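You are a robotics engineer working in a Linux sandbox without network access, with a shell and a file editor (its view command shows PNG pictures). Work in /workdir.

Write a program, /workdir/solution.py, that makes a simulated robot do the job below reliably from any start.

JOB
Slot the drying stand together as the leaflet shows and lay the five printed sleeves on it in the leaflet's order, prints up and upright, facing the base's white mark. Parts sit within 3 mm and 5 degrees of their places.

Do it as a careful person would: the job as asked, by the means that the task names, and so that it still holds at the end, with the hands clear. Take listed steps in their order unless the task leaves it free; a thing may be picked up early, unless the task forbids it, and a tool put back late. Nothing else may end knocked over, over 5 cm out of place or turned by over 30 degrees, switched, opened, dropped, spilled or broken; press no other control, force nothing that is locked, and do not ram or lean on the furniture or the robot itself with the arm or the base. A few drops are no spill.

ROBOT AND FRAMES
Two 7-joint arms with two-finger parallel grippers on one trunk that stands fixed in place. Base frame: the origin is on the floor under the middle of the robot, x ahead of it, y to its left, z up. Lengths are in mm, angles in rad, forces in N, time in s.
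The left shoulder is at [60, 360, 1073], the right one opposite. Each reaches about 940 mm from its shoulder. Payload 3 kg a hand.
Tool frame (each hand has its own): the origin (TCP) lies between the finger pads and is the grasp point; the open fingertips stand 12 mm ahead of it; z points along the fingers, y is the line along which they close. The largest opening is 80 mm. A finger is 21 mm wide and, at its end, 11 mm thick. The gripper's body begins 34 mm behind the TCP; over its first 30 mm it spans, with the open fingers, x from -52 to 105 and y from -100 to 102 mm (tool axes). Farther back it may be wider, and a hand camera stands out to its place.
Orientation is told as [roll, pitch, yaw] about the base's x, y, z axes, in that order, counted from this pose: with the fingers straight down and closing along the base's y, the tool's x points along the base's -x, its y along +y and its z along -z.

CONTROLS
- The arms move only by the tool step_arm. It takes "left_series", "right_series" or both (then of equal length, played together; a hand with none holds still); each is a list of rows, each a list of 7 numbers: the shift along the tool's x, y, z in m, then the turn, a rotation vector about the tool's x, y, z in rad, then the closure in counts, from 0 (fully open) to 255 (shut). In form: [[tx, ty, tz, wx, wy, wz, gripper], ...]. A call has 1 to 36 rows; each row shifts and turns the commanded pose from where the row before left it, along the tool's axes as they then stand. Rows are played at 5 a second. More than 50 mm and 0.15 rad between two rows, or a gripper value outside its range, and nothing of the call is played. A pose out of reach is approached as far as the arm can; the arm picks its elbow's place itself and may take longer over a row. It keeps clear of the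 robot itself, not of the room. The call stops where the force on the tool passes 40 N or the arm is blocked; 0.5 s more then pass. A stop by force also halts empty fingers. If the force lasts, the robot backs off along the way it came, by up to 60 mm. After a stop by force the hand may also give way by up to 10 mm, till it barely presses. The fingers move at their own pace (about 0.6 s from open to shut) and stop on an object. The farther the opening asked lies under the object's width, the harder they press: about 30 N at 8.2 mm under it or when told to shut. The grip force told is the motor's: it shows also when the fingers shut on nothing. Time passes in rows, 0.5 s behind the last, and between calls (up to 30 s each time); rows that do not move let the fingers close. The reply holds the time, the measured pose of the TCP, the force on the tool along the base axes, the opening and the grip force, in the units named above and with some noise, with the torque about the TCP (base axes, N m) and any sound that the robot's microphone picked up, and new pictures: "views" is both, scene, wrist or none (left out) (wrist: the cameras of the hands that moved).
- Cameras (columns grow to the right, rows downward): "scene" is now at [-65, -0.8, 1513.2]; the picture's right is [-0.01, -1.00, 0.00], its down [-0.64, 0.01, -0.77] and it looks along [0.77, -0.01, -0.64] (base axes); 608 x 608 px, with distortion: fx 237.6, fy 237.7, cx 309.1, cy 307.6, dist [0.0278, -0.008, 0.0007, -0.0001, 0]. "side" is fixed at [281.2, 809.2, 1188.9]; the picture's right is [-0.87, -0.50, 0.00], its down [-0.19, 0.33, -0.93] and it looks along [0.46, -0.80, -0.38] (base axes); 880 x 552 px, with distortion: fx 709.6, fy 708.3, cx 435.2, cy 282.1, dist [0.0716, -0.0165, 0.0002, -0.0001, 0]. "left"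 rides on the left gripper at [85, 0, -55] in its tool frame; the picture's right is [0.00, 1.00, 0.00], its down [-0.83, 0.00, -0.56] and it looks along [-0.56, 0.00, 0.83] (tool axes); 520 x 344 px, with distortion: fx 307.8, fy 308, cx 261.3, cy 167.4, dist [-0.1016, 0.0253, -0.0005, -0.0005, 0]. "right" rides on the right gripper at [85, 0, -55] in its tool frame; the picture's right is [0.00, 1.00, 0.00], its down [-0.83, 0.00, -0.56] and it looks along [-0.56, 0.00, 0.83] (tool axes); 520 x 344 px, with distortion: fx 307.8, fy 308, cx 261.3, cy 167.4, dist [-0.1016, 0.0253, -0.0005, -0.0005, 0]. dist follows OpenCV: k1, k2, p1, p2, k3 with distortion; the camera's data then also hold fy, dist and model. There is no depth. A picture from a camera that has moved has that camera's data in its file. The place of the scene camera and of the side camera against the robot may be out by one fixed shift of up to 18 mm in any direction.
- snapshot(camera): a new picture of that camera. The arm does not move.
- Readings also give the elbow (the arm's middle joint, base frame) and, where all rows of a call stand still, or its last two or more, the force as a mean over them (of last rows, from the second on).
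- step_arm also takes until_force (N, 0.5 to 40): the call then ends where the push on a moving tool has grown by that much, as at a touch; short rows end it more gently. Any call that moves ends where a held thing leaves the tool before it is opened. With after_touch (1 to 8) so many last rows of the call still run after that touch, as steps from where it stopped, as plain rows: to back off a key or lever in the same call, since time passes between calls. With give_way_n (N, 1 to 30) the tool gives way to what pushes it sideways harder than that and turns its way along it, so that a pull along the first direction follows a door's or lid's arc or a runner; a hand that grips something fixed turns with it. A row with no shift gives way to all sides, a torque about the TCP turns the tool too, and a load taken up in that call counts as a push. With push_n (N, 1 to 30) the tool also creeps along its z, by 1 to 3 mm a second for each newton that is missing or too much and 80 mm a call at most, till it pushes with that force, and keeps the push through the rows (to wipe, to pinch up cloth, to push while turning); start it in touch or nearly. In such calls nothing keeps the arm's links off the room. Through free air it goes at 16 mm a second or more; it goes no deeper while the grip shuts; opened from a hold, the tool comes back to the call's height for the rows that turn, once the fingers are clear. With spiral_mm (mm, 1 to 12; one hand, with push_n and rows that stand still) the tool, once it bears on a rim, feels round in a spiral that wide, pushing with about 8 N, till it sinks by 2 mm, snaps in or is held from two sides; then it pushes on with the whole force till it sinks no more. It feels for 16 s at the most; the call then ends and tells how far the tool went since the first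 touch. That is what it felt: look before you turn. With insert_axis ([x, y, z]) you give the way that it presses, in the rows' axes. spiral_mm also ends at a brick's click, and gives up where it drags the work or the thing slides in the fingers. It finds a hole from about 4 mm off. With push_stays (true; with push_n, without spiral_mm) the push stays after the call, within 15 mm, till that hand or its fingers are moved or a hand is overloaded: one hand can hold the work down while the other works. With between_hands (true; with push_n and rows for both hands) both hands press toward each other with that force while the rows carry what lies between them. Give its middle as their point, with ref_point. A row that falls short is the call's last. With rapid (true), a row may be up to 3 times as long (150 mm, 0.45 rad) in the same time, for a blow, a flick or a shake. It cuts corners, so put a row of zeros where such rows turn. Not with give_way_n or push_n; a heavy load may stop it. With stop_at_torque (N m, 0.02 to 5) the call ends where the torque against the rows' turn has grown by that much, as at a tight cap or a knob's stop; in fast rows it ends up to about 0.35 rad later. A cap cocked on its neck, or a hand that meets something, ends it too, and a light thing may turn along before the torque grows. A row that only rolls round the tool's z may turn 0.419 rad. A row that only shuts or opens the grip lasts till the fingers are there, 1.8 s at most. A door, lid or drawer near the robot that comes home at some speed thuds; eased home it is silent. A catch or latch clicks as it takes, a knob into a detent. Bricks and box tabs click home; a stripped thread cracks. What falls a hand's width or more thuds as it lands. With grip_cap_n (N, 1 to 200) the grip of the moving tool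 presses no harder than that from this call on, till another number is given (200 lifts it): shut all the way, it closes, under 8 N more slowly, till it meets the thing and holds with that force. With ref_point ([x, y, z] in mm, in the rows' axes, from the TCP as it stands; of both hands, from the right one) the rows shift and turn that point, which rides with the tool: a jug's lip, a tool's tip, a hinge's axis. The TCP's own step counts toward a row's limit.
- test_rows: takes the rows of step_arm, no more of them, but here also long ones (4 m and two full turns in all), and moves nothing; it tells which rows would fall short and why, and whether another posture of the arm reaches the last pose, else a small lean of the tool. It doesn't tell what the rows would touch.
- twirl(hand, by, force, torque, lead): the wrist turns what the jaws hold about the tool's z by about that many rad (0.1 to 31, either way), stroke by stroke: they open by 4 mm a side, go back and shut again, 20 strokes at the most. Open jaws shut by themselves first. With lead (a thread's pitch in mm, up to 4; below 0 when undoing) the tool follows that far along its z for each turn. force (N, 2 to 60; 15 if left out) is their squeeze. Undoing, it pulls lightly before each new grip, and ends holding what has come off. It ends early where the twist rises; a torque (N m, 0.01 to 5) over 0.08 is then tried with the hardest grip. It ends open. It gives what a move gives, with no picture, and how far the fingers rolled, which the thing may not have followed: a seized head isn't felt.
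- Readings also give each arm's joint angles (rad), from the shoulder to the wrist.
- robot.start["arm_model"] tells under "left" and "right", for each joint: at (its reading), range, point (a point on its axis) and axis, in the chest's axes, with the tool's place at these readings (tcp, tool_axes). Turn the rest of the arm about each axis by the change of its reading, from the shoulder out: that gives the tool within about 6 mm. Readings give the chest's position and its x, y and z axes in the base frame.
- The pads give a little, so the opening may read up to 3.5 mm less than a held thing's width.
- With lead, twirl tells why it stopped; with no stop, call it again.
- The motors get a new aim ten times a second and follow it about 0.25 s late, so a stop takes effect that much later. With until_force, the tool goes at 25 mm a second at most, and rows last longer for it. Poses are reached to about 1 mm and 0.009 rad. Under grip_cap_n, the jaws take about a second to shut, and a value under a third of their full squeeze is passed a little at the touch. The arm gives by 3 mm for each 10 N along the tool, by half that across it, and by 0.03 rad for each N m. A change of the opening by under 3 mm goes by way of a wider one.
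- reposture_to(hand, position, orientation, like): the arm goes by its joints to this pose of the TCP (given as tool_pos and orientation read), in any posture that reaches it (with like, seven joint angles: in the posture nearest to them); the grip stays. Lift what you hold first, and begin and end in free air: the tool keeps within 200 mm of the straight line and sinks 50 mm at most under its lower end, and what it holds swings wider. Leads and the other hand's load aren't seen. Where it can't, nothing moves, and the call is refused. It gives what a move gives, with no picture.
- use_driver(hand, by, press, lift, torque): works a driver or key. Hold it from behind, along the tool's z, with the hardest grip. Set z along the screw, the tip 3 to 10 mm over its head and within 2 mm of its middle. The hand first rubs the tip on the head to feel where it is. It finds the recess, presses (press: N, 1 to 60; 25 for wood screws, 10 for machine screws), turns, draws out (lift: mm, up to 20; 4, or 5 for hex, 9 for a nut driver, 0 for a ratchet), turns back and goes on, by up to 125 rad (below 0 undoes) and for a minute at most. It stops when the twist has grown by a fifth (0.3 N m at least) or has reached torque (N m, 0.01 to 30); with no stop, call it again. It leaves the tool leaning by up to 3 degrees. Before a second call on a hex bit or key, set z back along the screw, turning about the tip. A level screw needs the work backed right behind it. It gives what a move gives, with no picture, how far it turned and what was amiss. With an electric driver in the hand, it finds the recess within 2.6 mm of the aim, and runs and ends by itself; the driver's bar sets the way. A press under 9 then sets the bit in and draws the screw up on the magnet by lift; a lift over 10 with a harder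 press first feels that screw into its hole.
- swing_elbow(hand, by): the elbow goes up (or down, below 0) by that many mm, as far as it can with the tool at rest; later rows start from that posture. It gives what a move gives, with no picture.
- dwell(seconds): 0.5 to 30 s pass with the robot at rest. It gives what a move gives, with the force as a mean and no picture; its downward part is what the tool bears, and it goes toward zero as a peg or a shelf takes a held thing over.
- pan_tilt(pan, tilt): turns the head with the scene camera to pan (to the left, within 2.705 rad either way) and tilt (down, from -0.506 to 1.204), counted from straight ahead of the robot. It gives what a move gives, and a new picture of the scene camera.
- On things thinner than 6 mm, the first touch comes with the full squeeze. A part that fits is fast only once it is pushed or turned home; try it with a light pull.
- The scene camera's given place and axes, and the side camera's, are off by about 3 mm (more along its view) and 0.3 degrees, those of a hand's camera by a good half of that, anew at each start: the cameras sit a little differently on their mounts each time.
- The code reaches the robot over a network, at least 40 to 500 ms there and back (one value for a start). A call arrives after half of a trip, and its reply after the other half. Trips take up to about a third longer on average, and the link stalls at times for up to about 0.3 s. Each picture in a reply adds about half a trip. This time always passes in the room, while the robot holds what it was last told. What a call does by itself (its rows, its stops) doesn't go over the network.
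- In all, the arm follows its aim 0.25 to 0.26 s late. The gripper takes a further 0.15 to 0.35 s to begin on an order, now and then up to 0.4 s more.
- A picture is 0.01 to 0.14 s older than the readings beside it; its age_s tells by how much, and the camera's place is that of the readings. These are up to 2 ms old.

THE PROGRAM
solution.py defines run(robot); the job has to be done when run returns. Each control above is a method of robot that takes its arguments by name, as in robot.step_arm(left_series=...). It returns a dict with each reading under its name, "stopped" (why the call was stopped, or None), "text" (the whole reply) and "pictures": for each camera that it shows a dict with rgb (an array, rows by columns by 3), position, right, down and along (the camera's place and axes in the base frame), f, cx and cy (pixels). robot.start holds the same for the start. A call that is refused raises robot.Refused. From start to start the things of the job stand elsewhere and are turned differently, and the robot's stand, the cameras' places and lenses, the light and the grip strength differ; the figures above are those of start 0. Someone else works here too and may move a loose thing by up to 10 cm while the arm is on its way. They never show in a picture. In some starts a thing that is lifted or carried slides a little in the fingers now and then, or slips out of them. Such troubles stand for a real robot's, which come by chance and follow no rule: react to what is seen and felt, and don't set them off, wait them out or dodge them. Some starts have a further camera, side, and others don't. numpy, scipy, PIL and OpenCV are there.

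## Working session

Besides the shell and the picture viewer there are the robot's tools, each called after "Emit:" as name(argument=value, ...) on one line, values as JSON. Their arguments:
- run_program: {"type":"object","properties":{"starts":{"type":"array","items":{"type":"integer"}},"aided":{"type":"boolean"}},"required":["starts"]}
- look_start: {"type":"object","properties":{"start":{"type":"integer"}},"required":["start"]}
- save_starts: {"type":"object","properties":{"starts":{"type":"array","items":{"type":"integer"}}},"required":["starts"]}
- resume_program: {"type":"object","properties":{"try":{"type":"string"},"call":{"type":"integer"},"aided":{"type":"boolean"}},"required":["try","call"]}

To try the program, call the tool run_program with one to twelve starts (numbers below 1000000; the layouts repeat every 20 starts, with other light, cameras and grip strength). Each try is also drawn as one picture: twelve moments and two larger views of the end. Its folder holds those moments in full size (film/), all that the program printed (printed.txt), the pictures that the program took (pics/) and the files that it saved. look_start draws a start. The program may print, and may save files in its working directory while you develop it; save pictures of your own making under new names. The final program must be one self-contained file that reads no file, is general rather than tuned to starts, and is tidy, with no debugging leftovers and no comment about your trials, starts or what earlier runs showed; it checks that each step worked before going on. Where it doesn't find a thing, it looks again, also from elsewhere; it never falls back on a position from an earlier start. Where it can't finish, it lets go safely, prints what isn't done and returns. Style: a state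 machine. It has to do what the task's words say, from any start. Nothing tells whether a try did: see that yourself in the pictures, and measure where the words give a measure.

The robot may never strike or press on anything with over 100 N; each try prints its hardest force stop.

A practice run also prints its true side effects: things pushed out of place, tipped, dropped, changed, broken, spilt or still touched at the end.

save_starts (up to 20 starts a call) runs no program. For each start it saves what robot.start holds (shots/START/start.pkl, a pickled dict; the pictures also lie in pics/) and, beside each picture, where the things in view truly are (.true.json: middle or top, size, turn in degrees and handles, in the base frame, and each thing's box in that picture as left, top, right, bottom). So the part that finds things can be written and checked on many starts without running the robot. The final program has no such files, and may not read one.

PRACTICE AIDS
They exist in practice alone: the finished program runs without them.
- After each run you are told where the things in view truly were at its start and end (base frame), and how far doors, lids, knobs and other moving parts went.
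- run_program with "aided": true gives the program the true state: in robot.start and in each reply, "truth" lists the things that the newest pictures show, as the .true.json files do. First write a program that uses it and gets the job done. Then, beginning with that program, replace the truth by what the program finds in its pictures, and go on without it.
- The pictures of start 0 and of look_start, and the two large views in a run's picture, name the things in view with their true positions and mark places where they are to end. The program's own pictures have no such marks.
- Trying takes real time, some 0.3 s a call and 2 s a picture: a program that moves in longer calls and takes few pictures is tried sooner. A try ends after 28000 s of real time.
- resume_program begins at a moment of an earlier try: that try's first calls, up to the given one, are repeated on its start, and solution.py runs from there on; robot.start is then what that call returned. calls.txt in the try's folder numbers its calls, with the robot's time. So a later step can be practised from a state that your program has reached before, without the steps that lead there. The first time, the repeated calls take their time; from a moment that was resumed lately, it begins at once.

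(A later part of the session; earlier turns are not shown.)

```bash
cd /workdir && cat src/f_bench.py
```

```text
# ---------------------------------------------------------------------------- finding things

SLATS = {"bearer": BEARER, "rail": RAIL, "guard": GUARD}
HUES = {"red": 357, "orange": 28, "green": 128, "blue": 215, "purple": 282}
BENCH_MIDDLE = shift(600, 0, 767)
RACK_LEVEL, BOARD_LEVEL, TRAVEL_LEVEL = -19.2, -9.0, 160.0
ALL_ROUND = np.radians(np.arange(-180, 180, 1.5))

# How far a body may be off along and about its own axes when it is fitted.
SLIDING = np.array([10, 10, 0.3, 0, 0, 0.1])
RESTING = np.array([5, 5, 2, 0.05, 0.02, 0.05])
FALLEN = np.array([8, 8, 8, 0.3, 0.08, 0.08])

# Ways to look over the bench: the head's pan and tilt.
HEAD_LOOKS = ((0.0, 0.75), (0.3, 0.8), (-0.3, 0.8), (0.0, 0.55), (0.0, 1.0))
# Ways for a hand to look at a point: azimuth from the arm's own bearing, elevation in degrees, distance.
CALIBRATION_LOOKS = ((0.55, 73, 330), (0.55, 42, 260), (-0.25, 56, 210), (-1.0, 78, 300), (-1.0, 45, 280),
                     (1.25, 70, 230))
SEARCH_LOOKS = ((0.0, 62, 330), (-0.9, 62, 340), (0.9, 62, 340), (0.0, 80, 380), (0.0, 45, 330), (-0.5, 45, 360),
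                (0.5, 45, 360), (-1.4, 75, 330), (1.4, 75, 330))


def ink_names(colours):
    """For colours relative to white: the number of the nearest ink in HUES, and how strong the colour is."""
    hue, saturation, _ = np.moveaxis(cv2.cvtColor(np.float32(colours).reshape(-1, 1, 3), cv2.COLOR_RGB2HSV), 2, 0)
    miss = np.abs(wrap(np.radians(hue - list(HUES.values()))))
    return miss.argmin(axis=1).reshape(colours.shape[:-1]), saturation.reshape(colours.shape[:-1])


def colours_on(views, body, points, others=()):
    points = apply(body.pose, points)
    seen = [sample(view.rgb, view.project(points))[view.clear(points, others)] for view in views]
    return np.vstack(seen) + 1


def ink_of(views, body, others=()):
    """The colour of a sleeve's print, or None if there is none to be seen."""
    rim = colours_on(views, body, [(x, y, 3) for x in (-116, -105, -98, 114, 119) for y in (-14, 0, 14)], others)
    field = colours_on(views, body, [(x, y, 3) for x in range(-85, 101, 5) for y in (-15, 15)], others)
    if len(rim) < 3 or len(field) < 10:
        return None
    inks, strength = ink_names(field / np.median(rim, axis=0))
    votes = np.bincount(inks[strength > 0.25], minlength=len(HUES))
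    return list(HUES)[votes.argmax()] if votes.max() > 0.5 * len(field) else None


def other_ink(views, part, others):
    """Whether a part is a sleeve that shows another colour than the one it is taken for."""
    return part.shape is SLEEVE and ink_of(views, part, others) not in (None, part.name)


def right_colours(views, part, others):
    """Whether a part that is taken for a sleeve shows its print or, if it lies overturned, its white back."""
    if part.shape is not SLEEVE or part.pose[2, 2] > -0.6:
        return part.shape is not SLEEVE or ink_of(views, part, others) == part.name
    back = colours_on(views, part, [(x, y, 0) for x in range(-100, 101, 10) for y in (-12, 0, 12)], others)
    bright = np.percentile([view.rgb.max(axis=2) for view in views], 95)
    return len(back) > 20 and np.mean(back.min(axis=1) > np.maximum(0.7 * back.max(axis=1), 0.5 * bright)) > 0.8


def plainness(view, base):
    """The share of the base's top that shows one and the same colour."""
    top = colours_on([view], base, [(x, y, 0) for x in range(-120, 121, 20) for y in (-75, -50, -25, 25, 50, 75)])
    return np.mean(np.abs(top / np.median(top, axis=0) - 1).max(axis=1) < 0.3) if len(top) else 0.0


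def marked(views, base):
    """Whether the white mark is at the end of the base where it is taken to be."""
    front, back = (colours_on(views, base, [(x, y, 0) for x in range(-30, 31, 10)]) for y in (MARK[1], -MARK[1]))
    return min(len(front), len(back)) > 0 and np.median(front) > 1.3 * np.median(back)


def order_on(view, leaflet):
    """The sleeves from back to front as the leaflet's view from above shows them, or None."""
    across, down = np.meshgrid(np.arange(-75, 76), np.arange(70, -56, -1))
    points = apply(leaflet.pose, np.dstack([across + PANEL[0], down + PANEL[1], 0 * down]))
    page = sample(view.rgb, view.project(points))
    inks, strength = ink_names((page + 1) / np.percentile(page + 1, 85, axis=(0, 1)))
    inked = (strength > 0.15) & (page.max(axis=2) > 0.3 * page.max())
    bars = np.array([cv2.blur(np.float32(inked & (inks == k)), (45, 5)) for k in range(len(HUES))])
    stack = np.array([bars[:, 13 * row:len(page) - 13 * (4 - row)] for row in range(5)])
    weakest = stack.max(axis=1).min(axis=0)
    row, column = np.unravel_index(weakest.argmax(), weakest.shape)
    order = [list(HUES)[k] for k in stack[:, :, row, column].argmax(axis=1)]
    debug.page(page, weakest.max(), order)  # dbg
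    return order if weakest.max() > 0.4 and len(set(order)) == len(HUES) else None


def best_fit(views, body, starts, play, others=(), reaches=(4, 3, 2, 2)):
    """The body as fitted from the best of these poses, and how well the pictures bear it out."""
    finds, shares = [body.at(start) for start in starts], []
    for find in finds:
        fit(views, {find: play}, others, reaches=reaches)
        share, points = agreement(views, find, others)
        shares.append(share * points / (points + 10))
    debug.say("  best_fit", body.name, len(finds), [(debug.ps(finds[i].pose), round(shares[i], 2)) for i in np.argsort(shares)[::-1][:3]])  # dbg
    return (finds[np.argmax(shares)], max(shares)) if finds else (body, 0.0)


def either_way(part):
    """A part's pose and, where its ends differ, the poses turned end for end that look much the same."""
    pivots = {RAIL: [0], SLEEVE: [0, PRINT_MIDDLE]}.get(part.shape, [])
    return [part.pose] + [part.pose @ shift(2 * x) @ HALF_TURN for x in pivots]


def locate(views, body, frame, reach, angles, cell, play, others=(), count=4):
    starts = [place for _, place in search(views, body, frame, reach, angles, cell, count)]
    return best_fit(views, body, starts, play, others)


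def gone(views, body, others):
    """Whether the views would show a body and don't."""
    share, points = agreement(views, body, others)
    return points > 60 and share < 0.5


class Bench:
    """The two hands and what is known about the things in front of them."""

    def __init__(self, robot):
        self.robot, readings = robot, dict(robot.start)
        self.hands = [Hand(robot, name, readings) for name in ("left", "right")]
        self.base, self.leaflet = Body("base", BASE, BENCH_MIDDLE), None
        self.loose, self.fixed = [], []
        self.lost = []        # parts whose poses are not known any more, each with a spot where it may be
        self.bumps = []       # where the fingertips have met something unknown
        self.shoves = []      # from where and which way parts have been shoved
        self.head = Mount()
        self.setbacks = 0     # since the last part went into its place; they vary the next attempt

    @property
    def things(self):
        return [self.base] + self.fixed + self.loose + [self.leaflet] * (self.leaflet is not None)

    @property
    def table(self):
        return self.base.pose[2, 3] - BASE_HEIGHT

    def besides(self, body):
        return [thing for thing in self.things if thing is not body]

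    def other(self, hand):
        return self.hands[1 - self.hands.index(hand)]

    def nearest_first(self, point):
        return sorted(self.hands, key=lambda hand: np.linalg.norm(hand.shoulder - point))

    def level(self, point, above_base):
        return shift(point[0], point[1], self.base.pose[2, 3] + above_base)

    def move_stand(self, place):
        change = place @ np.linalg.inv(self.base.pose)
        for body in [self.base] + self.fixed:
            body.pose = change @ body.pose

    # Getting about.

    def route(self, hand, goal):
        """Stations that lead over everything; a part is carried no higher than it has to be."""
        floor = self.base.pose[2, 3] + TRAVEL_LEVEL
        if hand.load is not None:
            tops = [thing.points[:, 2].max() for thing in self.besides(hand.load) if thing is not self.leaflet]
            hangs = [tool[2, 3] - body.points[:, 2].min() for tool in (hand.aim, goal)
                     for body in gripper(tool, hand.opening) + [hand.load.at(tool @ hand.hold)]]
            floor = max(tops + [self.table + 64]) + max(hangs) + 28
        return [raised(tool, floor - tool[2, 3]) for tool in (hand.aim, goal) if tool[2, 3] < floor - 1] + [goal]

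    def crowded(self, hand, stations):
        """Whether the other arm stands in the way."""
        other = self.other(hand)
        balls = other.balls(other.tool)
        return min(ball_gap(hand.balls(tool), balls) for tool in hand.path(stations, 40.0, 0.25)) < 20

    def roomy(self, hand, tool, subject):
        """Whether a pose is in reach and clear of the leaflet and the parked arm.

        The room beside the bench is unknown, so the hand also stays within the robot's width or near its subject.
        """
        balls, other = hand.balls(tool), self.other(hand)
        return (ball_gap(balls, other.balls(other.home)) > 10
                and np.max(hand.side * balls[:, 1] + balls[:, 3]) < max(500, hand.side * subject[1] + 260)
                and (self.leaflet is None or np.all(self.leaflet.distance(balls[:, :3]) > balls[:, 3] + 30))
                and hand.reaches(tool))

    def park(self, hand):
        if hand.load is None and apart(hand.tool, hand.home)[0] > 20:
            hand.fly(self.route(hand, hand.home))

    def travel(self, hand, goal):
        """Goes to a pose with the other arm out of the way."""
        self.park(self.other(hand))
        hand.fly(self.route(hand, goal))

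    # Looking.

    def look(self, hand):
        return hand.look(self.other(hand))

    def tour(self, hand, target, looks):
        """Yields a view of a point from each of these ways that the hand can take up."""
        hand.width = 80
        for azimuth, elevation, distance in looks:
            tool = vantage(target, hand.bearing(target) + hand.side * azimuth, np.radians(elevation), distance)
            if self.roomy(hand, tool, target):
                self.park(self.other(hand))
                if hand.can_follow(self.route(hand, tool)):
                    self.travel(hand, tool)
                    yield self.look(hand)

    def views_of(self, spot, count):
        looks = np.roll(SEARCH_LOOKS, -2 * max(self.setbacks - 1, 0), axis=0)
        tours = (self.tour(hand, spot, looks) for hand in self.nearest_first(spot))
        views = list(itertools.islice(itertools.chain.from_iterable(tours), count))
        if len(views) < 2:
            raise Setback("the hands cannot get a view of the place")
        return views

    def overview(self, attempt=0):
        for hand in self.hands:
            self.park(hand)
        pan, tilt = HEAD_LOOKS[(self.setbacks + attempt) % len(HEAD_LOOKS)]
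        return View(self.robot.pan_tilt(pan=pan, tilt=tilt)["pictures"]["scene"], self.head)

    def spot_base(self, view):
        """Finds the base in the head's picture.  Its height there tells how far the camera's told height is off."""
        starts = []
        for frame in (raised(BENCH_MIDDLE, by) for by in (-16, -8, 0, 8, 16)):
            finds = search([view], self.base.at(frame), frame, 500, ALL_ROUND, 4, 12)
            starts += [place for _, place in finds if plainness(view, self.base.at(place)) > 0.7][:2]
        base, _ = best_fit([view], self.base, starts, [20, 20, 20, 0, 0, 0.1])
        starts = [place for place in (base.pose, base.pose @ HALF_TURN) if marked([view], base.at(place))]
        base, share = best_fit([view], base, starts, [5, 5, 5, 0, 0, 0.03])
        if share < 0.72:
            return False
        height = base.pose[2, 3] - BENCH_MIDDLE[2, 3]
        self.head.bias = raised(self.head.bias, height)
        self.move_stand(raised(base.pose, -height))
        return True

    def spot_leaflet(self, view):
        frame = self.level(self.base.pose[:3, 3] + [300, 0, 0], -BASE_HEIGHT)
        start = frame @ turn("z", -np.pi / 2) @ turn("x", LEAFLET_LEAN) @ shift(y=LEAFLET.high[1])
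        leaflet, share = locate([view], Body("leaflet", LEAFLET, start), frame, 300, np.radians(np.arange(-40, 41, 2)),
                                4, [20, 2, 20, 0.005, 0.05, 0.03], count=10)
        if share > 0.6:
            self.leaflet = leaflet
        debug.show("survey", [view], [self.base, leaflet])  # dbg
        return share > 0.6

    def calibrate(self):
        """Finds the errors of the hands' cameras, and with them the base's exact pose, from views of the base."""
        views, rough = [], self.base.pose
        for hand in self.hands:
            offsets = []
            for view in self.tour(hand, rough[:3, 3], CALIBRATION_LOOKS):
                nominal = hand.tool @ CAMERA
                twist = Rotation.from_matrix(view.told[:3, :3] @ nominal[:3, :3].T).as_rotvec()
                offsets.append(np.r_[view.told[:3, 3] - nominal[:3, 3], twist])
                views.append(view)
            if len(offsets) < 3:
                return False
            hand.mount.bias, hand.mount.seat = from_twist(np.mean(offsets, axis=0)), np.eye(4)
        self.base.pose = search(views, self.base, rough, 130, np.radians(np.arange(-45, 45, 1.5)), 3, 1)[0][1]
        fit(views, {self.base: [10, 10, 10, 0, 0, 0.1]}, mounts=[hand.mount for hand in self.hands],
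            reaches=(10, 8, 6, 4, 3, 2, 2, 2))
        debug.say("calibrated", len(views), debug.ps(self.base.pose), [to_twist(h.mount.seat) for h in self.hands], [round(agreement([view], self.base)[0], 2) for view in views])  # dbg
        debug.dump("calibrate", views)  # dbg
        if min(agreement([view], self.base)[0] for view in views) < 0.6 or not marked(views, self.base):
            return False
        # The head saw everything off by as much as it saw the base, unless that has been moved meanwhile.
        error = rough[:3, 3] - self.base.pose[:3, 3]
        if np.linalg.norm(error) < 20:
            self.head.bias, self.leaflet.pose = shift(*error) @ self.head.bias, shift(*-error) @ self.leaflet.pose
        return True

    def read_leaflet(self):
        panel = apply(self.leaflet.pose, [*PANEL[:2], 0])
        for hand in self.nearest_first(panel):
            facing = hand.side * wrap(heading(self.leaflet.pose) + np.pi / 2 - hand.bearing(panel))
            for view in self.tour(hand, panel, [(facing, 35, 270), (facing, 30, 350), (0, 40, 300), (0, 30, 430)]):
                order = order_on(view, self.leaflet)
                if order:
                    return order
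        return None

    def follow_stand(self, views):
        """Brings the poses of the base and the parts on it up to date; tells whether the views show them."""
        frame = [self.base] + [part for part in self.fixed if part.name in SLATS]
        others = [thing for thing in self.things if thing not in frame]
        known = Body("stand", Cluster(frame), self.base.pose)
        stand, share = best_fit(views, known, [known.pose], [1, 1, 0, 0, 0, 0.008], others, reaches=(3, 2, 2))
        if share < 0.55:
            stand, share = locate(views, known, known.pose, 130, np.radians(range(-45, 45)), 2, SLIDING, others, 2)
        debug.say("stand", debug.ps(stand.pose), round(share, 2))  # dbg
        if share > 0.5:
            self.move_stand(stand.pose)
        return share > 0.5

    def refit(self, views, part, play):
        """Brings the pose of a part that may have been nudged up to date; tells whether the views show it."""
        nudges = [(0, 0), (0, -2.5), (0, 2.5), (0, -5), (0, 5), (-5, 0), (5, 0)]
        found, share = best_fit(views, part, [part.pose @ shift(*nudge) for nudge in nudges], play, self.besides(part))
        debug.say("refit", part.name, debug.tw(inverse(part.pose) @ found.pose), round(share, 2))  # dbg
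        shown = share > max(0.7 - 0.04 * self.setbacks, 0.5) and not other_ink(views, found, self.besides(part))
        if shown:
            part.pose = found.pose
        return shown

    def measure_hold(self, hand, views):
        """Finds how a part really sits in the fingers, from the other hand's view and the hand's own."""
        part, tool, others = hand.load, hand.tool, self.besides(hand.load)
        views, axes = [views[0], views[1].close_up()], np.abs(hand.hold[:3, :3]).T
        play = np.r_[axes @ [3, 0.3, 3], axes @ [0.01 if hand.span == SLAT_THICKNESS else 0.08, 0.05, 0.003]]
        starts = [tool @ shift(z=slide) @ turn("y", pitch) @ hand.hold
                  for slide in (0, 4, 8) for pitch in (0, -0.07, 0.07)]
        pads = tool @ turn("x", np.pi / 2)
        starts += [place for _, place in search(views[:1], part, pads, 30, np.radians(np.arange(-30, 30.1, 0.5)), 1, 2)]
        found, share = best_fit(views, part, starts, play, others)
        # A sleeve that was taken by its blank back may be either way round.
        ways = [found.pose] + [found.pose @ HALF_TURN] * int(part.shape is SLEEVE and hand.hold[2, 2] > 0)
        found, share = best_fit(views, part, [way @ shift(x) for way in ways for x in (0, -4, 4, -9, 9)], play, others)
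        debug.say("held", part.name, "moved", debug.tw(inverse(part.pose) @ found.pose), round(share, 2), [np.round(agreement([v], found, others), 2).tolist() for v in views])  # dbg
        debug.truth("held", found)  # dbg
        if share > 0.5:
            part.pose, hand.hold = found.pose, inverse(tool) @ found.pose
        return share > 0.5

    # Parts that wait in their rack or on their board.

    def resting(self, name, point):
        if name in SLATS:
            return Body(name, SLATS[name], self.level(point, RACK_LEVEL))
        return Body(name, SLEEVE, self.level(point, BOARD_LEVEL))

    def hints(self, name, view):
        """Places where the head's picture shows something like that part, the likeliest first."""
        part = self.resting("guard" if name in SLATS else name, self.base.pose[:3, 3])
        finds = [part.at(place) for _, place in search([view], part, part.pose, 620, ALL_ROUND, 3, 24)]
        finds = [find for find in finds if self.base.distance(find.middle - [0, 0, 40]) > 5
                 and find.middle[0] > self.base.middle[0] - 220]
        if name in HUES:
            finds.sort(key=lambda find: {name: 0, None: 2}.get(ink_of([view], find), 1))
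        spots = []
        for find in finds:
            if all(np.linalg.norm(find.middle - spot) > 150 for spot in spots):
                spots.append(find.middle)
        debug.say("hints", name, np.round(spots).tolist())  # dbg
        return spots[:3]

    def take_stock(self, views, name, spot):
        """Notes the parts of that family which the views show at rest near a spot, and returns the new ones."""
        debug.dump("stock", views, spot=spot)  # dbg
        finds, taken = [], []
        for kind in SLATS if name in SLATS else [name]:
            part = self.resting(kind, spot)
            angles = np.radians(np.arange(0, 180 if kind in ("bearer", "guard") else 360, 1.0))
            finds += [(score, part.at(place)) for score, place in search(views, part, part.pose, 240, angles, 2, 14)]
        finds = [find for score, find in sorted(finds, key=lambda entry: -entry[0]) if score > 0.25]
        for _ in range(3):
            fresh = []
            for find in finds:
                if gap([find], self.things + taken + fresh) > 3:
                    fresh.append(find)
            finds, others = [find for find in finds if find not in fresh], self.things + taken + fresh
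            for find in fresh:
                rest = [other for other in others if other is not find]
                rivals = [other for other in finds if np.linalg.norm(other.middle - find.middle) < 20]
                best, _ = max((best_fit(views, rival, either_way(rival), RESTING, rest) for rival in [find] + rivals),
                              key=lambda entry: entry[1])
                find.shape, find.pose = best.shape, best.pose
                find.name = ink_of(views, find, self.things) if name in HUES else best.name
            debug.say("inspect", [(f.name, debug.ps(f.pose), np.round(agreement(views, f, others), 2).tolist()) for f in fresh])  # dbg
            taken += [find for find in fresh
                      if find.name and np.all(np.greater(agreement(views, find, others), (0.6, 60)))]
        debug.show("inspect", views, taken)  # dbg
        inks = [find.name for find in taken if find.shape is SLEEVE]
        self.loose = [part for part in self.loose if part.name not in inks] + taken
        return taken

    # Parts that have fallen or been moved, and may lie any way up.

    def lose(self, part, *spots):
        self.loose = [other for other in self.loose if other is not part]
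        self.lost = [(part, spot) for spot in spots or [part.middle]] + self.lost

    def lose_gone(self, views):
        """Gives up the poses of the loose parts that the views no longer show, and returns those parts."""
        moved = [part for part in self.loose if gone(views, part, self.things) or other_ink(views, part, self.things)]
        debug.say("gone", [part.name for part in moved])  # dbg
        for part in moved:
            self.lose(part)
        return moved

    def inspect(self, name, spot):
        views = self.views_of(spot, 3)
        self.lose_gone(views)
        return self.take_stock(views, name, spot)

    def seek(self, part, spot):
        """Looks for a lost part near a spot, and for what has moved with it; returns it if it is there."""
        views = self.views_of(self.level(spot, 10)[:3, 3], 4)
        self.follow_stand(views)
        debug.dump("seek", views, part=part, spot=spot)  # dbg
        found = self.pick_out(views, part, spot)
        moved = self.lose_gone(views)
        if moved:
            families = {other.shape is SLEEVE: other.name for other in moved}
            taken = [find for name in families.values() for find in self.take_stock(views, name, spot)]
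            found = (found or next((find for find in taken if find.name == part.name), None)
                     or self.pick_out(views, part, spot))
        if found:
            self.lost = [entry for entry in self.lost if entry[0] is not part]
        return found

    def pick_out(self, views, part, spot):
        def near(points):
            heights = points[..., 2] - self.table
            return (np.linalg.norm(points[..., :2] - spot[:2], axis=-1) < 300) & (heights > 2) & (heights < 138)

        def possible(body):
            core, parts = 0.6 * body.points + 0.4 * body.middle, self.fixed + self.loose
            return (np.mean(self.base.distance(core) < -3) < 0.05
                    and all(np.mean(thing.distance(core) < 1) < 0.15 for thing in parts + [self.leaflet])
                    and (body.points[:, 2].min() < self.table + 28 or gap([body], [self.base] + parts) < 8)
                    and right_colours(views, body, self.things)
                    and agreement(views, body, self.things)[1] > 75 * len(views))

        sketches, finds = [Strokes(view, self.things) for view in views], []
        for edge in straight_edges(sketches, near, 30):
            poses = poses_on_edge(part.shape, edge)
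            poses = poses[(poses[:, 2, 2] > -0.6) & (np.abs(poses[:, 2, 0]) < 0.6)]
            poses = poses[(poses[:, 2, :3] @ part.shape.points[::9].T + poses[:, 2, 3:]).min(axis=1) > self.table - 6]
            scores = stroke_scores(sketches, part.shape, poses)
            finds += [(scores[index], part.at(poses[index] @ side)) for index in np.argsort(-scores)[:6]
                      for side in [np.eye(4)] + [OVERTURN] * (part.shape is SLEEVE)]
            debug.edge(edge, scores, poses)  # dbg
        starts = [part.pose]
        for _, find in sorted(finds, key=lambda find: -find[0]):
            if (len(starts) < 12 and all(np.dot(apart(find.pose, start), [1, 50]) > 8 for start in starts)
                    and possible(find)):
                starts.append(find.pose)
        found, _ = best_fit(views, part, starts, FALLEN, self.things, reaches=(6, 5, 4, 3, 3, 2, 2))
        found, share = best_fit(views, part, either_way(found), FALLEN, self.things)
        debug.say("sought", found.name, debug.ps(found.pose), round(share, 2), round(agreement(views, found, self.things)[1]))  # dbg
        debug.truth("sought", found)  # dbg
        debug.show("seek", views, [found], self.things)  # dbg
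        if share < 0.6 or not possible(found):
            return None
        self.loose.append(found)
        for neighbour in self.loose[:-1]:
            if gap([neighbour], [found]) < 30:
                self.refit(views, neighbour, RESTING)
        return found
```

```bash
cd /workdir && cat src/z_debug.py; cat src/a_head.py src/b_geometry.py; cat /tmp/reach.py; cat dev/dv.py
```

```text
class Debug:
    def __init__(s): s.f = None; s.n = 0; s.last = {}; s.job = None; s.calls = 0
    def begin(s, robot):
        import time
        s.f = open('log.txt', 'w', buffering=1); s.robot = robot; s.t0 = time.time(); s.last = robot.start
        np.set_printoptions(suppress=True, linewidth=250, precision=3, legacy='1.25')
        for name in ('step_arm', 'snapshot', 'test_rows', 'pan_tilt', 'dwell', 'reposture_to', 'swing_elbow'):
            def wrapped(f=getattr(robot, name), name=name, **k):
                if name == 'step_arm': s.sabotage(k)
                r = f(**k); s.calls += 1
                for h in ('left', 'right'):
                    if h + '_elbow' in r and abs(r[h + '_elbow'][1]) > s.wide + 10: s.wide = abs(r[h + '_elbow'][1]); s.say('  ELBOW', h, r[h + '_elbow'])
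                if 'truth' in r and r['truth']: s.note(r['truth'])
                if name == 'step_arm': s.last = r
                if name == 'test_rows' and 'every row' not in r['text']: s.say('test_rows', r['text'][:200])
                return r
            setattr(robot, name, wrapped)
    BACK = (); backed = []; true = []; seen = {}; wide = 400; fresh = False; rng = None; DROP = 0.0; MOVE = 0.0; moved = None; dropped = None
    def sabotage(s, k):
        if not s.DROP or s.now is not State.CARRY or not s.fresh: return
        if s.rng is None: s.rng = np.random.default_rng(int(abs(s.robot.start['left_tool_pos'][0] * 10 + s.robot.start['right_force'][0] * 1000))); s.dropped = set(); s.first = s.rng.integers(0, 4)
        hand = s.job.route.hand; rows = k.get(hand.name + '_series'); n = len(s.job.bench.fixed)
        if not rows or len(rows) < 5: return
        s.fresh = False
        if n < s.first or n in s.dropped or (s.dropped and s.rng.random() > s.DROP): return
        s.dropped.add(n); at = int(s.rng.integers(0, min(len(rows) - 2, 4 if s.rng.random() < 0.75 else 99))); s.say('INJECT', s.job.part.name, at, len(rows))
        rows += [[0.] * 6 + rows[0][6:] for _ in range(6)]
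        for row in rows[at:at + 3]: row[6] = max(int((80 - hand.opening - 5) * 255 / 80), 0)
        del rows[at + 7:]
    FLIP = 0.3; flipped = None
    def flip(s, job):
        b, part, hand = job.bench, job.part, job.route.hand
        if not s.FLIP or part.shape is not SLEEVE or job.route.place is None: return
        if s.flipped is None: s.frng = np.random.default_rng(int(abs(s.robot.start['left_tool_pos'][0] * 10 + s.robot.start['right_force'][0] * 1000))); s.flipped = set(); s.ffirst = s.frng.integers(7, 11)
        n = len(b.fixed); r = s.frng
        if n < s.ffirst or n in s.flipped: return
        first = not s.flipped; s.flipped.add(n)
        if not first and r.random() > s.FLIP: return
        taker = b.other(hand); s.say('INJECT flip', part.name)
        offer = next(offers(b, hand, part, job.route.grip._replace(held=inverse(hand.hold))))
        b.travel(hand, offer @ inverse(hand.hold))
        x = inverse(hand.hold)[0, 3]; x += -40 if x > 5 else 40
        g = next(g for g in (OVERTURN @ shift(x, 0, 4.5) @ turn('z', f) @ FINGERS_DOWN for f in (0, np.pi)) if taker.reaches(part.pose @ g))
        t = part.pose @ g; taker.width = 58
        taker.fly([t @ shift(z=-140)]); taker.move(t @ shift(z=-30)); taker.settle(t @ shift(z=-25), 1.0); taker.feel(t, 5)
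        taker.grasp(part, Grip(0, g, g, 44., 58, 10))
        hand.release(hand.opening + 12); hand.move(hand.aim @ shift(z=-30), hand.aim @ shift(z=-130), stride=15)
        for _ in range(200):
            side = r.choice([-1, -1, -1, 0, 1, 1]); c = b.base.middle + [r.uniform(-60, 60), side * r.uniform(230, 330), 0]; c[2] = 850 if side == 0 else 800
            t = shift(*c) @ turn('z', r.uniform(-3, 3)) @ FINGERS_DOWN
            if b.roomy(taker, t, c) and leeway(taker, t) > 10 and gap(gripper(t, 60) + [part.at(t @ taker.hold)], b.besides(part)) > 5: break
        b.travel(taker, t); taker.release(60); taker.move(raised(t, 60))
        part.pose = part.pose @ OVERTURN @ shift(*r.normal(0, 25, 2))
        job.lose(part)
        raise Setback('injected flip')
    def mover(s, job, state):
        if s.moved is None: s.mrng = np.random.default_rng(int(abs(s.robot.start['left_tool_pos'][0] * 10 + s.robot.start['right_force'][0] * 1000))); s.moved = set()
        b = job.bench; n = len(b.fixed); r = s.mrng
        if (n, state) in s.moved: return
        s.moved.add((n, state))
        if r.random() > s.MOVE * (1 if state is State.PICK else 0.3): return
        a = r.uniform(0, 7); d = r.uniform(15, 100); c = job.part.middle if state is State.PICK else b.base.middle
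        M = shift(d * np.cos(a), d * np.sin(a)) @ shift(*c) @ turn('z', r.uniform(-0.3, 0.3)) @ shift(*-c)
        if state is State.CARRY: kind = 'stand'; b.move_stand(M @ b.base.pose)
        else:
            kind = r.choice(['one', 'all'])
            for p in b.loose:
                if p is job.part or (kind == 'all' and (p.shape is SLEEVE) == (job.part.shape is SLEEVE)): p.pose = M @ p.pose
        s.say('MOVER', kind, job.part.name, round(d), round(np.degrees(a)), round(np.degrees(heading(M))))
    def dump(s, tag, views, part=None, spot=None):
        if not s.f: return
        import pickle
        b = s.job.bench; P = lambda bodies: [(x.name, x.pose) for x in bodies]
        pics = [({k: v for k, v in w.picture.items() if k != 'rgb'}, cv2.imencode('.png', np.uint8(w.picture['rgb']))[1], [h.mount for h in b.hands].index(w.mount), P(w.blockers)) for w in views]
        pickle.dump(dict(pics=pics, readings={k: v for k, v in b.hands[0].readings.items() if k != 'pictures'}, base=b.base.pose, leaflet=b.leaflet.pose, fixed=P(b.fixed), loose=P(b.loose),
                         hands=[(h.mount.bias, h.mount.seat, h.hold, h.span, h.width, h.load is not None) for h in b.hands], part=part and (part.name, part.pose), spot=spot, truth=s.true), open(f'd{s.calls:04d}_{tag}.pkl', 'wb'))
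    def note(s, truth):
        s.true = truth
        for t in truth:
            old = s.seen.setdefault(t['name'], [])
            if old and s.calls > 40 and min(np.linalg.norm(np.array(t['centre']) - c) for c in old) > 2.5: s.say('  NEW', s.calls, t['name'], t['centre'], t.get('yaw'), t.get('tilt'))
            old.append(np.array(t['centre']))
    def say(s, *a):
        if s.f: print('  ', *a, file=s.f)
        else: print('  ', *a)
    def ps(s, P): return f"({P[0,3]:.1f},{P[1,3]:.1f},{P[2,3]:.1f}|{np.degrees(heading(P)):.1f},{np.degrees(np.arccos(np.clip(P[2,2],-1,1))):.1f})"
    def tw(s, P): t = to_twist(P); return f"[{t[0]:.2f} {t[1]:.2f} {t[2]:.2f}|{np.degrees(t[3]):.2f} {np.degrees(t[4]):.2f} {np.degrees(t[5]):.2f}]"
    def state(s, job, state):
        import time
        s.job = job; s.now = state
        if state is State.CARRY: s.fresh = True
        if s.BACK and state is State.ALIGN and job.route.place and len(job.bench.fixed) in s.BACK and len(job.bench.fixed) not in s.backed:
            s.backed.append(len(job.bench.fixed)); job.route = job.route._replace(grip=job.route.grip._replace(held=job.route.grip.held @ turn('y', 0.3))); s.say('FORCED BACK')
        if s.MOVE and state in (State.PICK, State.CARRY): s.mover(job, state)
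        print(f"{state.name} {job.step[0].name if job.step else ''} call={s.calls} t={s.last['t']} wall={time.time()-s.t0:.0f}", file=s.f)
    def played(s, hand, poses, options, reply):
        T = hand.tool; e = T[:3, 3] - poses[-1][:3, 3]; r = np.degrees(Rotation.from_matrix(T[:3, :3] @ poses[-1][:3, :3].T).as_rotvec())
        s.say(f"  #{s.calls} {hand.name} n={len(poses)-1} to {poses[-1][:3,3].round(1)} err {e.round(1)} {r.round(2)} F{reply[hand.name+'_force']} open {hand.opening} g{reply[hand.name+'_gripper_force']}", options or '', reply['stopped'] or '', reply['text'][:330].split('\n')[0] if 'push_n' in options else '', reply.get('sound') or '')
    verbose = False
    def edge(s, edge, scores, poses):
        if s.verbose and len(scores): s.say('edge', edge.round().tolist(), len(scores), round(scores.max(), 2), s.ps(poses[scores.argmax()]))
    def truth(s, tag, body):
        c = body.middle
        near = sorted(s.true, key=lambda t: np.linalg.norm(np.array(t['centre']) - c))[:1]
        for t in near: s.say('truth', tag, t['name'], t['centre'], t['yaw'], t.get('tilt'), 'mine', c.round(1), s.ps(body.pose))
    def save(s, tag, im):
        s.n += 1
        cv2.imwrite(f'd{s.calls:04d}_{tag}.jpg', im[..., ::-1], [cv2.IMWRITE_JPEG_QUALITY, 88])
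    def page(s, page, score, order):
        s.say('page', score, order); s.save('page', cv2.resize(page.clip(0, 255).astype(np.uint8), None, fx=3, fy=3))
    def show(s, tag, views, bodies, others=()):
        ims = []; scale = 1.5
        for view in views:
            im = cv2.resize((255 * (view.rgb / 255) ** 0.8).astype(np.uint8), None, fx=scale, fy=scale, interpolation=cv2.INTER_CUBIC)
            for b in bodies:
                idx, tr = visible_edges(view, b, [o for o in list(bodies) + list(others) if o.shape is not b.shape or apart(o.pose, b.pose)[0] > 8])
                if not len(idx): continue
                px, n = edge_pixels(view, b, idx); off, st = nearest_edges(view, px, n, 2)
                for p, o, q, t in zip(px, off, st, tr):
                    c = (0, 255, 0) if abs(o) < 0.9 and q > view.faint else (255, 0, 0) if q > view.faint else (0, 80, 255)
                    cv2.circle(im, tuple(int(v) for v in np.round(((p + .5) * scale - .5) * 8)), 9 if t > .5 else 4, c, -1, cv2.LINE_AA, 3)
            ims.append(im[::-1, ::-1] if view.size[0] == 520 else im)
        if ims:
            if len(ims) > 2: ims += [ims[0] * 0] * (len(ims) % 2); s.save(tag, np.vstack([np.hstack(ims[i:i + 2]) for i in range(0, len(ims), 2)]))
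            else: s.save(tag, np.hstack(ims))


debug = Debug()
"""Builds the drying stand and lays the printed sleeves on it.

Every part has a small solid model.  Its pose comes from fitting the model's edges to the
pictures of the two hand cameras, which are first calibrated on the stand's base.  A state
machine picks, carries, seats and checks one part after the other, in the leaflet's order.
Lengths are in mm, angles in rad, poses are 4 x 4 matrices in the robot's base frame.
"""
import contextlib
import functools
import itertools
from collections import namedtuple
from enum import Enum

import cv2
import numpy as np
from scipy.fft import fft2, ifft2
from scipy.spatial.transform import Rotation

# ---------------------------------------------------------------------------- poses

UP = np.array([0.0, 0.0, 1.0])


def pose(rotation=np.eye(3), position=(0, 0, 0)):
    matrix = np.eye(4)
    matrix[:3, :3] = rotation
    matrix[:3, 3] = position
    return matrix


def shift(x=0.0, y=0.0, z=0.0):
    return pose(position=(x, y, z))


def turn(axis, angle):
    return pose(Rotation.from_euler(axis, angle).as_matrix())


HALF_TURN = turn("z", np.pi)


def inverse(matrix):
    return pose(matrix[:3, :3].T, -matrix[:3, :3].T @ matrix[:3, 3])


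def apply(matrix, points):
    return np.asarray(points, float) @ matrix[:3, :3].T + matrix[:3, 3]


def from_twist(twist):
    return pose(Rotation.from_rotvec(twist[3:]).as_matrix(), twist[:3])


def to_twist(matrix):
    return np.r_[matrix[:3, 3], Rotation.from_matrix(matrix[:3, :3]).as_rotvec()]


def apart(first, second):
    """Distance and angle between two poses."""
    twist = to_twist(inverse(first) @ second)
    return np.linalg.norm(twist[:3]), np.linalg.norm(twist[3:])


def heading(matrix):
    return np.arctan2(matrix[1, 0], matrix[0, 0])


def unit(vectors):
    return vectors / np.maximum(np.linalg.norm(vectors, axis=-1, keepdims=True), 1e-9)


def wrap(angle):
    return (angle + np.pi) % (2 * np.pi) - np.pi


import sys
sys.path.insert(0,'dev')
from dv import *
r=pickle.load(open('shots/180/start.pkl','rb')); b=Bench(FakeRobot(r))
for pos in ((470,60),(595,150),(497,-46),(724,-11)):
  print(pos)
  for h in b.hands:
    for lean in (60,70,80,90,100):
        out=[]
        for spin in (0,90,180,270):
            t=shift(*pos,767+240)@turn('x',-h.side*np.radians(lean))@turn('z',np.radians(spin))@FINGERS_DOWN
            a,e=h.posture(t)
            out.append(f"spin{spin}(camz {t[2,0]:+.1f}) sl {h.slack(t):4.0f} mg {h.linkage.margin(a,t):5.2f} room {h.elbow_room(t,a,e):5.0f}")
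        print(' ',h.name,lean,' | '.join(out))
import sys, json, pickle, glob, os
from PIL import Image
src=''.join(open(f).read() for f in sorted(glob.glob('/workdir/src/[a-z]_*.py')))
exec(compile(src,'core','exec'))
np.set_printoptions(suppress=True,linewidth=200,precision=3)
def loadpic(path):
    path=path.replace('.png','').replace('.json','')
    d=json.load(open(path+'.json')); d['rgb']=np.array(Image.open(path+'.png').convert('RGB')); return d
def overlay(view,bodies,others=(),scale=2,rot=True):
    im=cv2.resize((255*(view.rgb/255)**0.8).astype(np.uint8),None,fx=scale,fy=scale,interpolation=cv2.INTER_CUBIC)
    for b in bodies:
        idx,tr=visible_edges(view,b,list(bodies)+list(others))
        if not len(idx): continue
        px,n=edge_pixels(view,b,idx); off,st=nearest_edges(view,px,n,2)
        for p,o,s,t in zip(px,off,st,tr):
            c=(0,255,0) if abs(o)<0.9 and s>view.faint else (255,0,0) if s>view.faint else (0,80,255)
            cv2.circle(im,tuple(np.round(((p+.5)*scale-.5)*8).astype(int)),9 if t>.5 else 4,c,-1,cv2.LINE_AA,3)
    return np.ascontiguousarray(im[::-1,::-1]) if rot and view.size[0]==520 else im
def sheet(ims,cols,out='/workdir/dev/m.png'):
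    h=max(i.shape[0] for i in ims);w=max(i.shape[1] for i in ims)
    M=np.zeros((h*((len(ims)+cols-1)//cols),w*cols,3),np.uint8)
    for k,i in enumerate(ims): M[(k//cols)*h:(k//cols)*h+i.shape[0],(k%cols)*w:(k%cols)*w+i.shape[1]]=i
    Image.fromarray(M).save(out)

R0=np.diag([-1.,1,-1]); _a=np.arctan2(0.5633,0.8263)
CAM=pose(np.array([[0,1,0],[-np.cos(_a),0,-np.sin(_a)],[-np.sin(_a),0,np.cos(_a)]]).T,[85,0,-55])
def toolpose(r,h): return pose(Rotation.from_euler('xyz',r[h+'_orientation']).as_matrix()@R0,r[h+'_tool_pos'])
def calib(s):
    D=pickle.load(open(f'/workdir/runs/007_start{s}/calib.pkl','rb')); T=D['truth']; V={}
    t=[t for t in T if t['name']=='stand base'][0]
    base=Body('base',BASE,shift(*t['centre'][:2],767)@turn('z',np.radians(t['yaw'])))
    M={h:Mount() for h in('left','right','scene')}; dd={'left':[],'right':[]}
    for e in D['log']:
        h=e['cam']
        if h=='scene': V['scene']=[View(e['pic'],M[h])]; continue
        tool=toolpose(e['read'],h); v=View(e['pic'],M[h],gripper(tool,e['read'][h+'_opening'])[:2]); V.setdefault(e['tag'],[]).append(v); n=tool@CAM
        dd[h].append(np.r_[v.told[:3,3]-n[:3,3],Rotation.from_matrix(v.told[:3,:3]@n[:3,:3].T).as_rotvec()])
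    for h in dd: M[h].bias=from_twist(np.mean(dd[h],0))
    fit(V['base'],{base:[10,10,10,0,0,0.1]},mounts=[M['left'],M['right']],reaches=(8,6,4,3,2,2))
    return V,base,T
def truths(s):
    T={}
    for f in glob.glob(f'/workdir/shots/{s}/pics/*.true.json'):
        d=json.load(open(f)); d=d if isinstance(d,list) else d.get('things',d)
        for t in d: T[(t['name'],tuple(t['centre']))]=t
    return list(T.values())
def ps(P): return f"({P[0,3]:.1f},{P[1,3]:.1f},{P[2,3]:.1f},{np.degrees(heading(P)):.1f})"

class FakeRobot:
    Refused=KeyError
    def __init__(s,r): s.start=r
    def test_rows(s,**k): return {'text':'every row is in reach'}
def restore(path):
    D=pickle.load(open(path,'rb')); b=Bench(FakeRobot(D['readings'])); b.park=lambda h:None
    SH=dict(SLATS,finger=FINGER,palm=PALM,wrist=WRIST,box=HAND_BOX,camera=HAND_CAMERA)
    B=lambda L:[Body(n,SH.get(n,SLEEVE),p) for n,p in L]
    b.base.pose=D['base']; b.leaflet=Body('leaflet',LEAFLET,D['leaflet']); b.fixed=B(D['fixed']); b.loose=B(D['loose'])
    part=None
    if D['part']: part=next((p for p in b.loose if np.allclose(p.pose,D['part'][1])),B([D['part']])[0])
    for h,(bias,seat,hold,span,width,load) in zip(b.hands,D['hands']):
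        h.mount.bias,h.mount.seat,h.hold,h.span,h.width=bias,seat,hold,span,width; h.load=part if load else None
    views=[View(dict(p,rgb=cv2.imdecode(png,1)),b.hands[m].mount,B(bl)) for p,png,m,bl in D['pics']]
    debug.true=D['truth']; debug.save=lambda tag,im:Image.fromarray(im).save('/workdir/dev/m.png')
    return b,views,part,D
```

```bash
cd /workdir && for s in 162 163; do echo == $s; cat runs/036_start$s/printed.txt | head -30; grep -n "INJECT" runs/036_start$s/log.txt; done; grep -v "best_fit\|truth\|NEW" runs/036_start162/log.txt | awk '/INJECT/{f=1} f' | cut -c1-260 | head -70
```

```text
== 162
carry: the purple has left the fingers
carry: the left arm has not arrived: None
carry: the left arm has not arrived: None
plan: the green cannot be taken to its place
carry: the left arm has not arrived: None
carry: the left arm has not arrived: None
carry: the left arm has not arrived: None
carry: the left arm has not arrived: None
carry: the left arm has not arrived: None
carry: the left arm has not arrived: None
carry: the left arm has not arrived: None
carry: the left arm has not arrived: None
carry: the left arm has not arrived: None
too many setbacks in a row
not done: green, orange
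741:   INJECT flip green
== 163
carry: injected flip
carry: the left arm has not arrived: None
carry: the left arm has not arrived: None
plan: the green cannot be taken to its place
carry: the left arm has not arrived: None
carry: the left arm has not arrived: None
carry: the left arm has not arrived: None
carry: the left arm has not arrived: None
carry: the left arm has not arrived: None
carry: the left arm has not arrived: None
carry: the left arm has not arrived: None
carry: the left arm has not arrived: None
carry: the left arm has not arrived: None
too many setbacks in a row
not done: green, orange
644:   INJECT flip purple
822:   INJECT flip green
   INJECT flip green
     #402 right n=15 to [ 421.4 -128.  1000.9] err [-0.   0.2  1. ] [0.   0.21 0.27] F[-0.2, 0.2, 0.4] open 43.6 g12.4    
     #403 right n=15 to [ 463.7    5.6 1012.3] err [ 1.1 -0.7 -1.6] [-0.17 -0.18 -0.28] F[-0.2, 0.2, -0.3] open 43.6 g13.1    
     #404 right n=11 to [ 494.8  103.5 1020.7] err [ 0.1 -0.4 -0.5] [ 0.15  0.1  -0.14] F[-0.4, 0.2, -0.1] open 43.6 g12.1    
     #405 left n=5 to [ 351.6  359.1 1061.6] err [ 0.1 -0.1  1.4] [-0.02  0.34  0.14] F[-0.9, 0.3, -0.6] open 58.0 g0.0    
     #406 left n=13 to [ 433.4  303.8 1023.7] err [0.5 0.3 1.4] [ 0.13 -0.53  0.07] F[-0.2, -0.7, 0.5] open 58.0 g0.1    
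     swung [ -60.1  152.2 1292.8] [-72.4, 315.1, 1370.1] [-0.171 -0.684  0.272  2.969  1.634  0.618 -2.457] t: 657.5
left_tool_pos: [434.0, 304.4, 1025.0]
left_orientation: [0.58, -0.757, -1.454]
left_force: 
     #408 left n=13 to [515.2 248.6 985.9] err [-1.3 -1.2 -1.2] [ 0.1   0.11 -0.2 ] F[-0.7, -0.4, 0.4] open 58.0 g0.1    
     #409 left n=3 to [514.9 138.6 985.6] err [0.9 0.7 0.4] [-0.15  0.11  0.06] F[0.0, -0.9, -0.1] open 58.0 g0.1    
     #410 left n=1 to [514.9 133.6 985.6] err [-0.1  0.4  0.5] [-0.04  0.06  0.05] F[0.0, -0.2, -0.3] open 58.0 g0.1    
     #411 left n=9 to [514.9 108.6 985.5] err [-1.  -0.3  0.5] [-0.04  0.06  0.16] F[0.4, 0.9, 1.1] open 58.0 g0.0 {'until_force': 5}   
     #412 left n=3 to [514.5 108.5 985.7] err [ 0.  -0.1  0.5] [-0.02  0.03  0.09] F[0.8, -0.6, 0.1] open 43.3 g12.5    
     #413 right n=3 to [ 494.9  103.1 1020.2] err [0.2 0.7 0.7] [-0.06  0.17  0.16] F[-0.1, -0.1, 0.5] open 55.4 g0.1    
     #414 right n=9 to [ 494.6  -26.9 1019.9] err [-1.2  1.6  2.4] [-0.09  0.11  0.15] F[1.2, -0.2, -0.8] open 55.4 g0.1    
     #415 right n=15 to [ 375.2 -267.1 1061.6] err [ 0.9 -2.6 -1.6] [ 0.11  0.01 -0.2 ] F[-0.3, 0.0, 0.4] open 55.4 g0.0    
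     #416 right n=7 to [ 320. -380. 1080.] err [ 0.8  1.4 -0.4] [0.17 0.   0.29] F[-0.3, 1.1, -0.4] open 55.4 g0.0    
     #417 left n=15 to [510.5 211.9 977.1] err [ 0.3  1.  -0. ] [ 0.06 -0.2  -0.15] F[0.1, 0.7, 0.3] open 43.3 g12.5    
     #418 left n=4 to [509.5 239.5 974.8] err [ 0.2 -1.3  0.5] [0.29 0.15 0.09] F[-0.2, -0.3, 0.1] open 43.3 g12.1    
     #419 left n=1 to [509.2 246.3 974.3] err [-0.4  0.1  0.1] [-0.41 -0.21 -0.2 ] F[0.8, -0.5, 0.0] open 43.3 g12.2    
     #420 left n=1 to [509.  253.2 973.7] err [ 0.6 -0.1 -0.3] [ 0.16  0.28 -0.08] F[0.2, 0.4, 0.4] open 43.3 g12.4    
     #421 left n=1 to [508.7 260.1 973.1] err [-0.1 -0.2 -0.5] [ 0.01 -0.06  0.17] F[0.4, -0.3, 0.6] open 43.3 g11.9    
     #422 left n=1 to [508.5 267.  972.5] err [-0.7  1.   0.7] [ 0.04 -0.12  0.31] F[-0.7, -1.3, -0.1] open 43.3 g12.9    
     #423 left n=1 to [508.2 273.9 972. ] err [0.7 0.5 0.2] [-0.24  0.13 -0.42] F[0.8, -0.6, 0.0] open 43.3 g12.7    
     #424 left n=1 to [507.9 280.8 971.4] err [-0.2 -0.6  0.2] [ 0.05  0.02 -0.06] F[-0.8, -0.4, -0.1] open 43.3 g12.2    
     #425 left n=1 to [507.7 287.7 970.8] err [-0.2 -0.3 -0.1] [ 0.32 -0.27  0.26] F[-0.8, 0.1, 0.0] open 43.3 g12.7    
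     #426 left n=1 to [507.4 294.6 970.2] err [ 0.5  0.5 -0.7] [-0.27  0.19  0.01] F[0.1, 0.5, -0.1] open 43.3 g11.8    
     #427 left n=1 to [507.2 301.5 969.7] err [-0.7  0.5  0.2] [ 0.12 -0.26 -0.16] F[0.2, 0.7, -0.7] open 43.3 g12.2    
     #428 left n=1 to [506.9 308.4 969.1] err [-0.1 -3.  -0.7] [ 0.48 -0.8  -2.59] F[-0.3, 0.1, 0.3] open 43.3 g12.0    
     #429 left n=2 to [506.6 315.3 968.5] err [ 0.2 -8.4 -1.4] [ 2.07 -2.25 -6.37] F[-0.5, -0.5, 0.4] open 43.3 g12.8    
     #430 left n=3 to [506.4 322.2 967.9] err [ -0.7 -13.1  -2. ] [  3.32  -3.46 -10.64] F[-0.2, -0.1, 0.1] open 43.3 g11.4    
     #431 left n=1 to [506.4 322.2 967.9] err [ -0.4 -11.5  -1.7] [ 2.78 -3.5  -9.76] F[0.5, -0.6, 0.9] open 43.3 g11.5    
     #432 left n=3 to [506.1 329.1 967.4] err [ -0.3 -16.5  -2.5] [  4.59  -4.58 -13.87] F[0.0, 0.0, -0.8] open 43.3 g12.2    
     #433 left n=1 to [506.1 329.1 967.4] err [ -0.9 -14.7  -3.4] [  4.12  -4.56 -13.4 ] F[-0.6, 0.3, 0.0] open 43.3 g12.7    
   SETBACK carry: the left arm has not arrived: None
RECOVER green call=433 t=695.3 wall=529
     #434 right n=3 to [ 320.8 -378.6 1079.6] err [0.4 0.6 0.2] [-0.06  0.11 -0.11] F[0.2, 0.3, 0.0] open 61.3 g0.0    
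CARRY green call=434 t=696.7 wall=530
     #435 left n=1 to [505.8 323.3 966.1] err [ -1.6 -14.1  -3.8] [  3.92  -4.7  -11.91] F[-0.3, 0.2, 0.2] open 43.3 g12.8    
     #436 left n=1 to [505.8 323.3 966.1] err [ -1.3 -13.3  -3.9] [  3.44  -4.17 -11.3 ] F[-0.5, -1.0, 1.3] open 43.3 g12.3    
   SETBACK carry: the left arm has not arrived: None
RECOVER green call=436 t=698.3 wall=531
     #437 right n=3 to [ 320.8 -378.6 1079.6] err [0.4 0.6 0.2] [-0.06  0.11 -0.11] F[-0.1, -0.6, -0.1] open 67.5 g0.2    
     #438 left n=3 to [505.7 323.1 996. ] err [ -3.3 -12.2  -9.3] [  3.37  -4.62 -10.98] F[-0.5, -0.4, 0.2] open 43.3 g12.7    
CARRY green call=438 t=701.2 wall=533
     #439 left n=1 to [505.2 314.4 964. ] err [-1.3 -6.4 -5.4] [ 1.57 -2.03 -5.68] F[0.1, -0.2, 0.1] open 43.3 g12.2    
     #441 right n=15 to [ 528.7    3.8 1156.9] err [ 1.1  0.2 -1.3] [-0.42 -0.09  0.08] F[-0.2, 0.5, 0.0] open 79.9 g0.1    
     #442 right n=4 to [ 584.1  105.7 1177.5] err [-0.6 -0.5  3. ] [ 0.11 -0.24 -0.03] F[-1.4, 0.9, 1.5] open 79.9 g0.0    
ALIGN green call=442 t=707.4 wall=536
     #443 right n=1 to [ 583.5  105.2 1180.5] err [ 0.9 -1.2 -1.3] [ 0.19  0.16 -0.01] F[1.0, -0.7, 0.2] open 79.9 g0.1    
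     #444 left n=1 to [504.6 311.5 961.5] err [-0.8 -3.7 -2.8] [ 1.   -1.08 -3.05] F[-0.3, 0.1, -0.2] open 43.3 g11.9    
   held green moved [2.48 -0.03 -1.16|0.29 5.18 179.92] 0.82 [[0.9, 55.87], [0.88, 42.0]]
PLAN green call=444 t=709.0 wall=540
   SETBACK plan: the green cannot be taken to its place
RECOVER green call=444 t=709.0 wall=540
     #445 right n=3 to [ 583.5  105.2 1180.5] err [ 0.9 -1.2 -1.2] [ 0.19  0.16 -0.01] F[0.6, 0.0, 0.2] open 79.9 g0.0    
     #446 right n=4 to [ 587.    91.5 1212.5] err [ 0.4 -0.8 -1. ] [ 0.19  0.16 -0.01] F[0.0, 0.1, -1.3] open 79.9 g0.1    
     #447 left n=3 to [504.6 311.5 991.5] err [-1.7 -3.2 -4. ] [ 1.   -1.08 -3.05] F[0.3, 0.1, 0.9] open 43.3 g12.1    
     #448 right n=15 to [ 376.3 -280.8 1107.8] err [-2.4  0.9  0.5] [ 0.28  0.04 -0.31] F[-0.5, 0.2, -0.2] open 79.9 g0.1    
     #449 right n=4 to [ 320. -380. 1080.] err [ 0.1  0.6 -0.8] [-0.23 -0.17 -0.  ] F[0.5, 0.1, -0.2] open 79.9 g0.0    
CARRY green call=449 t=718.8 wall=545
     #450 left n=1 to [505.  310.3 989.4] err [-0.1 -1.  -1.4] [ 0.48 -1.03 -1.2 ] F[0.5, 0.2, 0.1] open 43.3 g12.2    
     #451 left n=1 to [506.3 310.8 989.3] err [-0.1 -0.9 -0.4] [-0.19  0.42 -0.44] F[-0.2, -0.6, -0.2] open 43.3 g12.3    
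     #452 left n=1 to [507.6 311.2 989.2] err [0.6 0.1 1.4] [ 0.14 -0.35  0.36] F[0.1, -0.5, -0.1] open 43.3 g12.9    
     #453 left n=2 to [508.9 311.7 989. ] err [-0.3 -0.5 -0.6] [ 0.07  0.27 -0.06] F[-0.2, 0.2, 0.3] open 43.3 g11.9    
     #454 left n=1 to [510.1 312.1 988.9] err [-0.4  0.5 -0.2] [ 0.09 -0.23  0.23] F[-0.3, -0.4, 0.4] open 43.3 g12.4    
     #455 left n=1 to [511.4 312.6 988.8] err [-1.7 -1.2 -0.3] [ 0.68 -0.59  0.28] F[-0.6, 0.0, -0.1] open 43.3 g12.7    
     #456 left n=2 to [512.7 313.  988.7] err [-3.  -1.6 -0.3] [ 0.83 -2.37  5.29] F[-0.3, 0.0, -0.2] open 43.3 g12.9    
```

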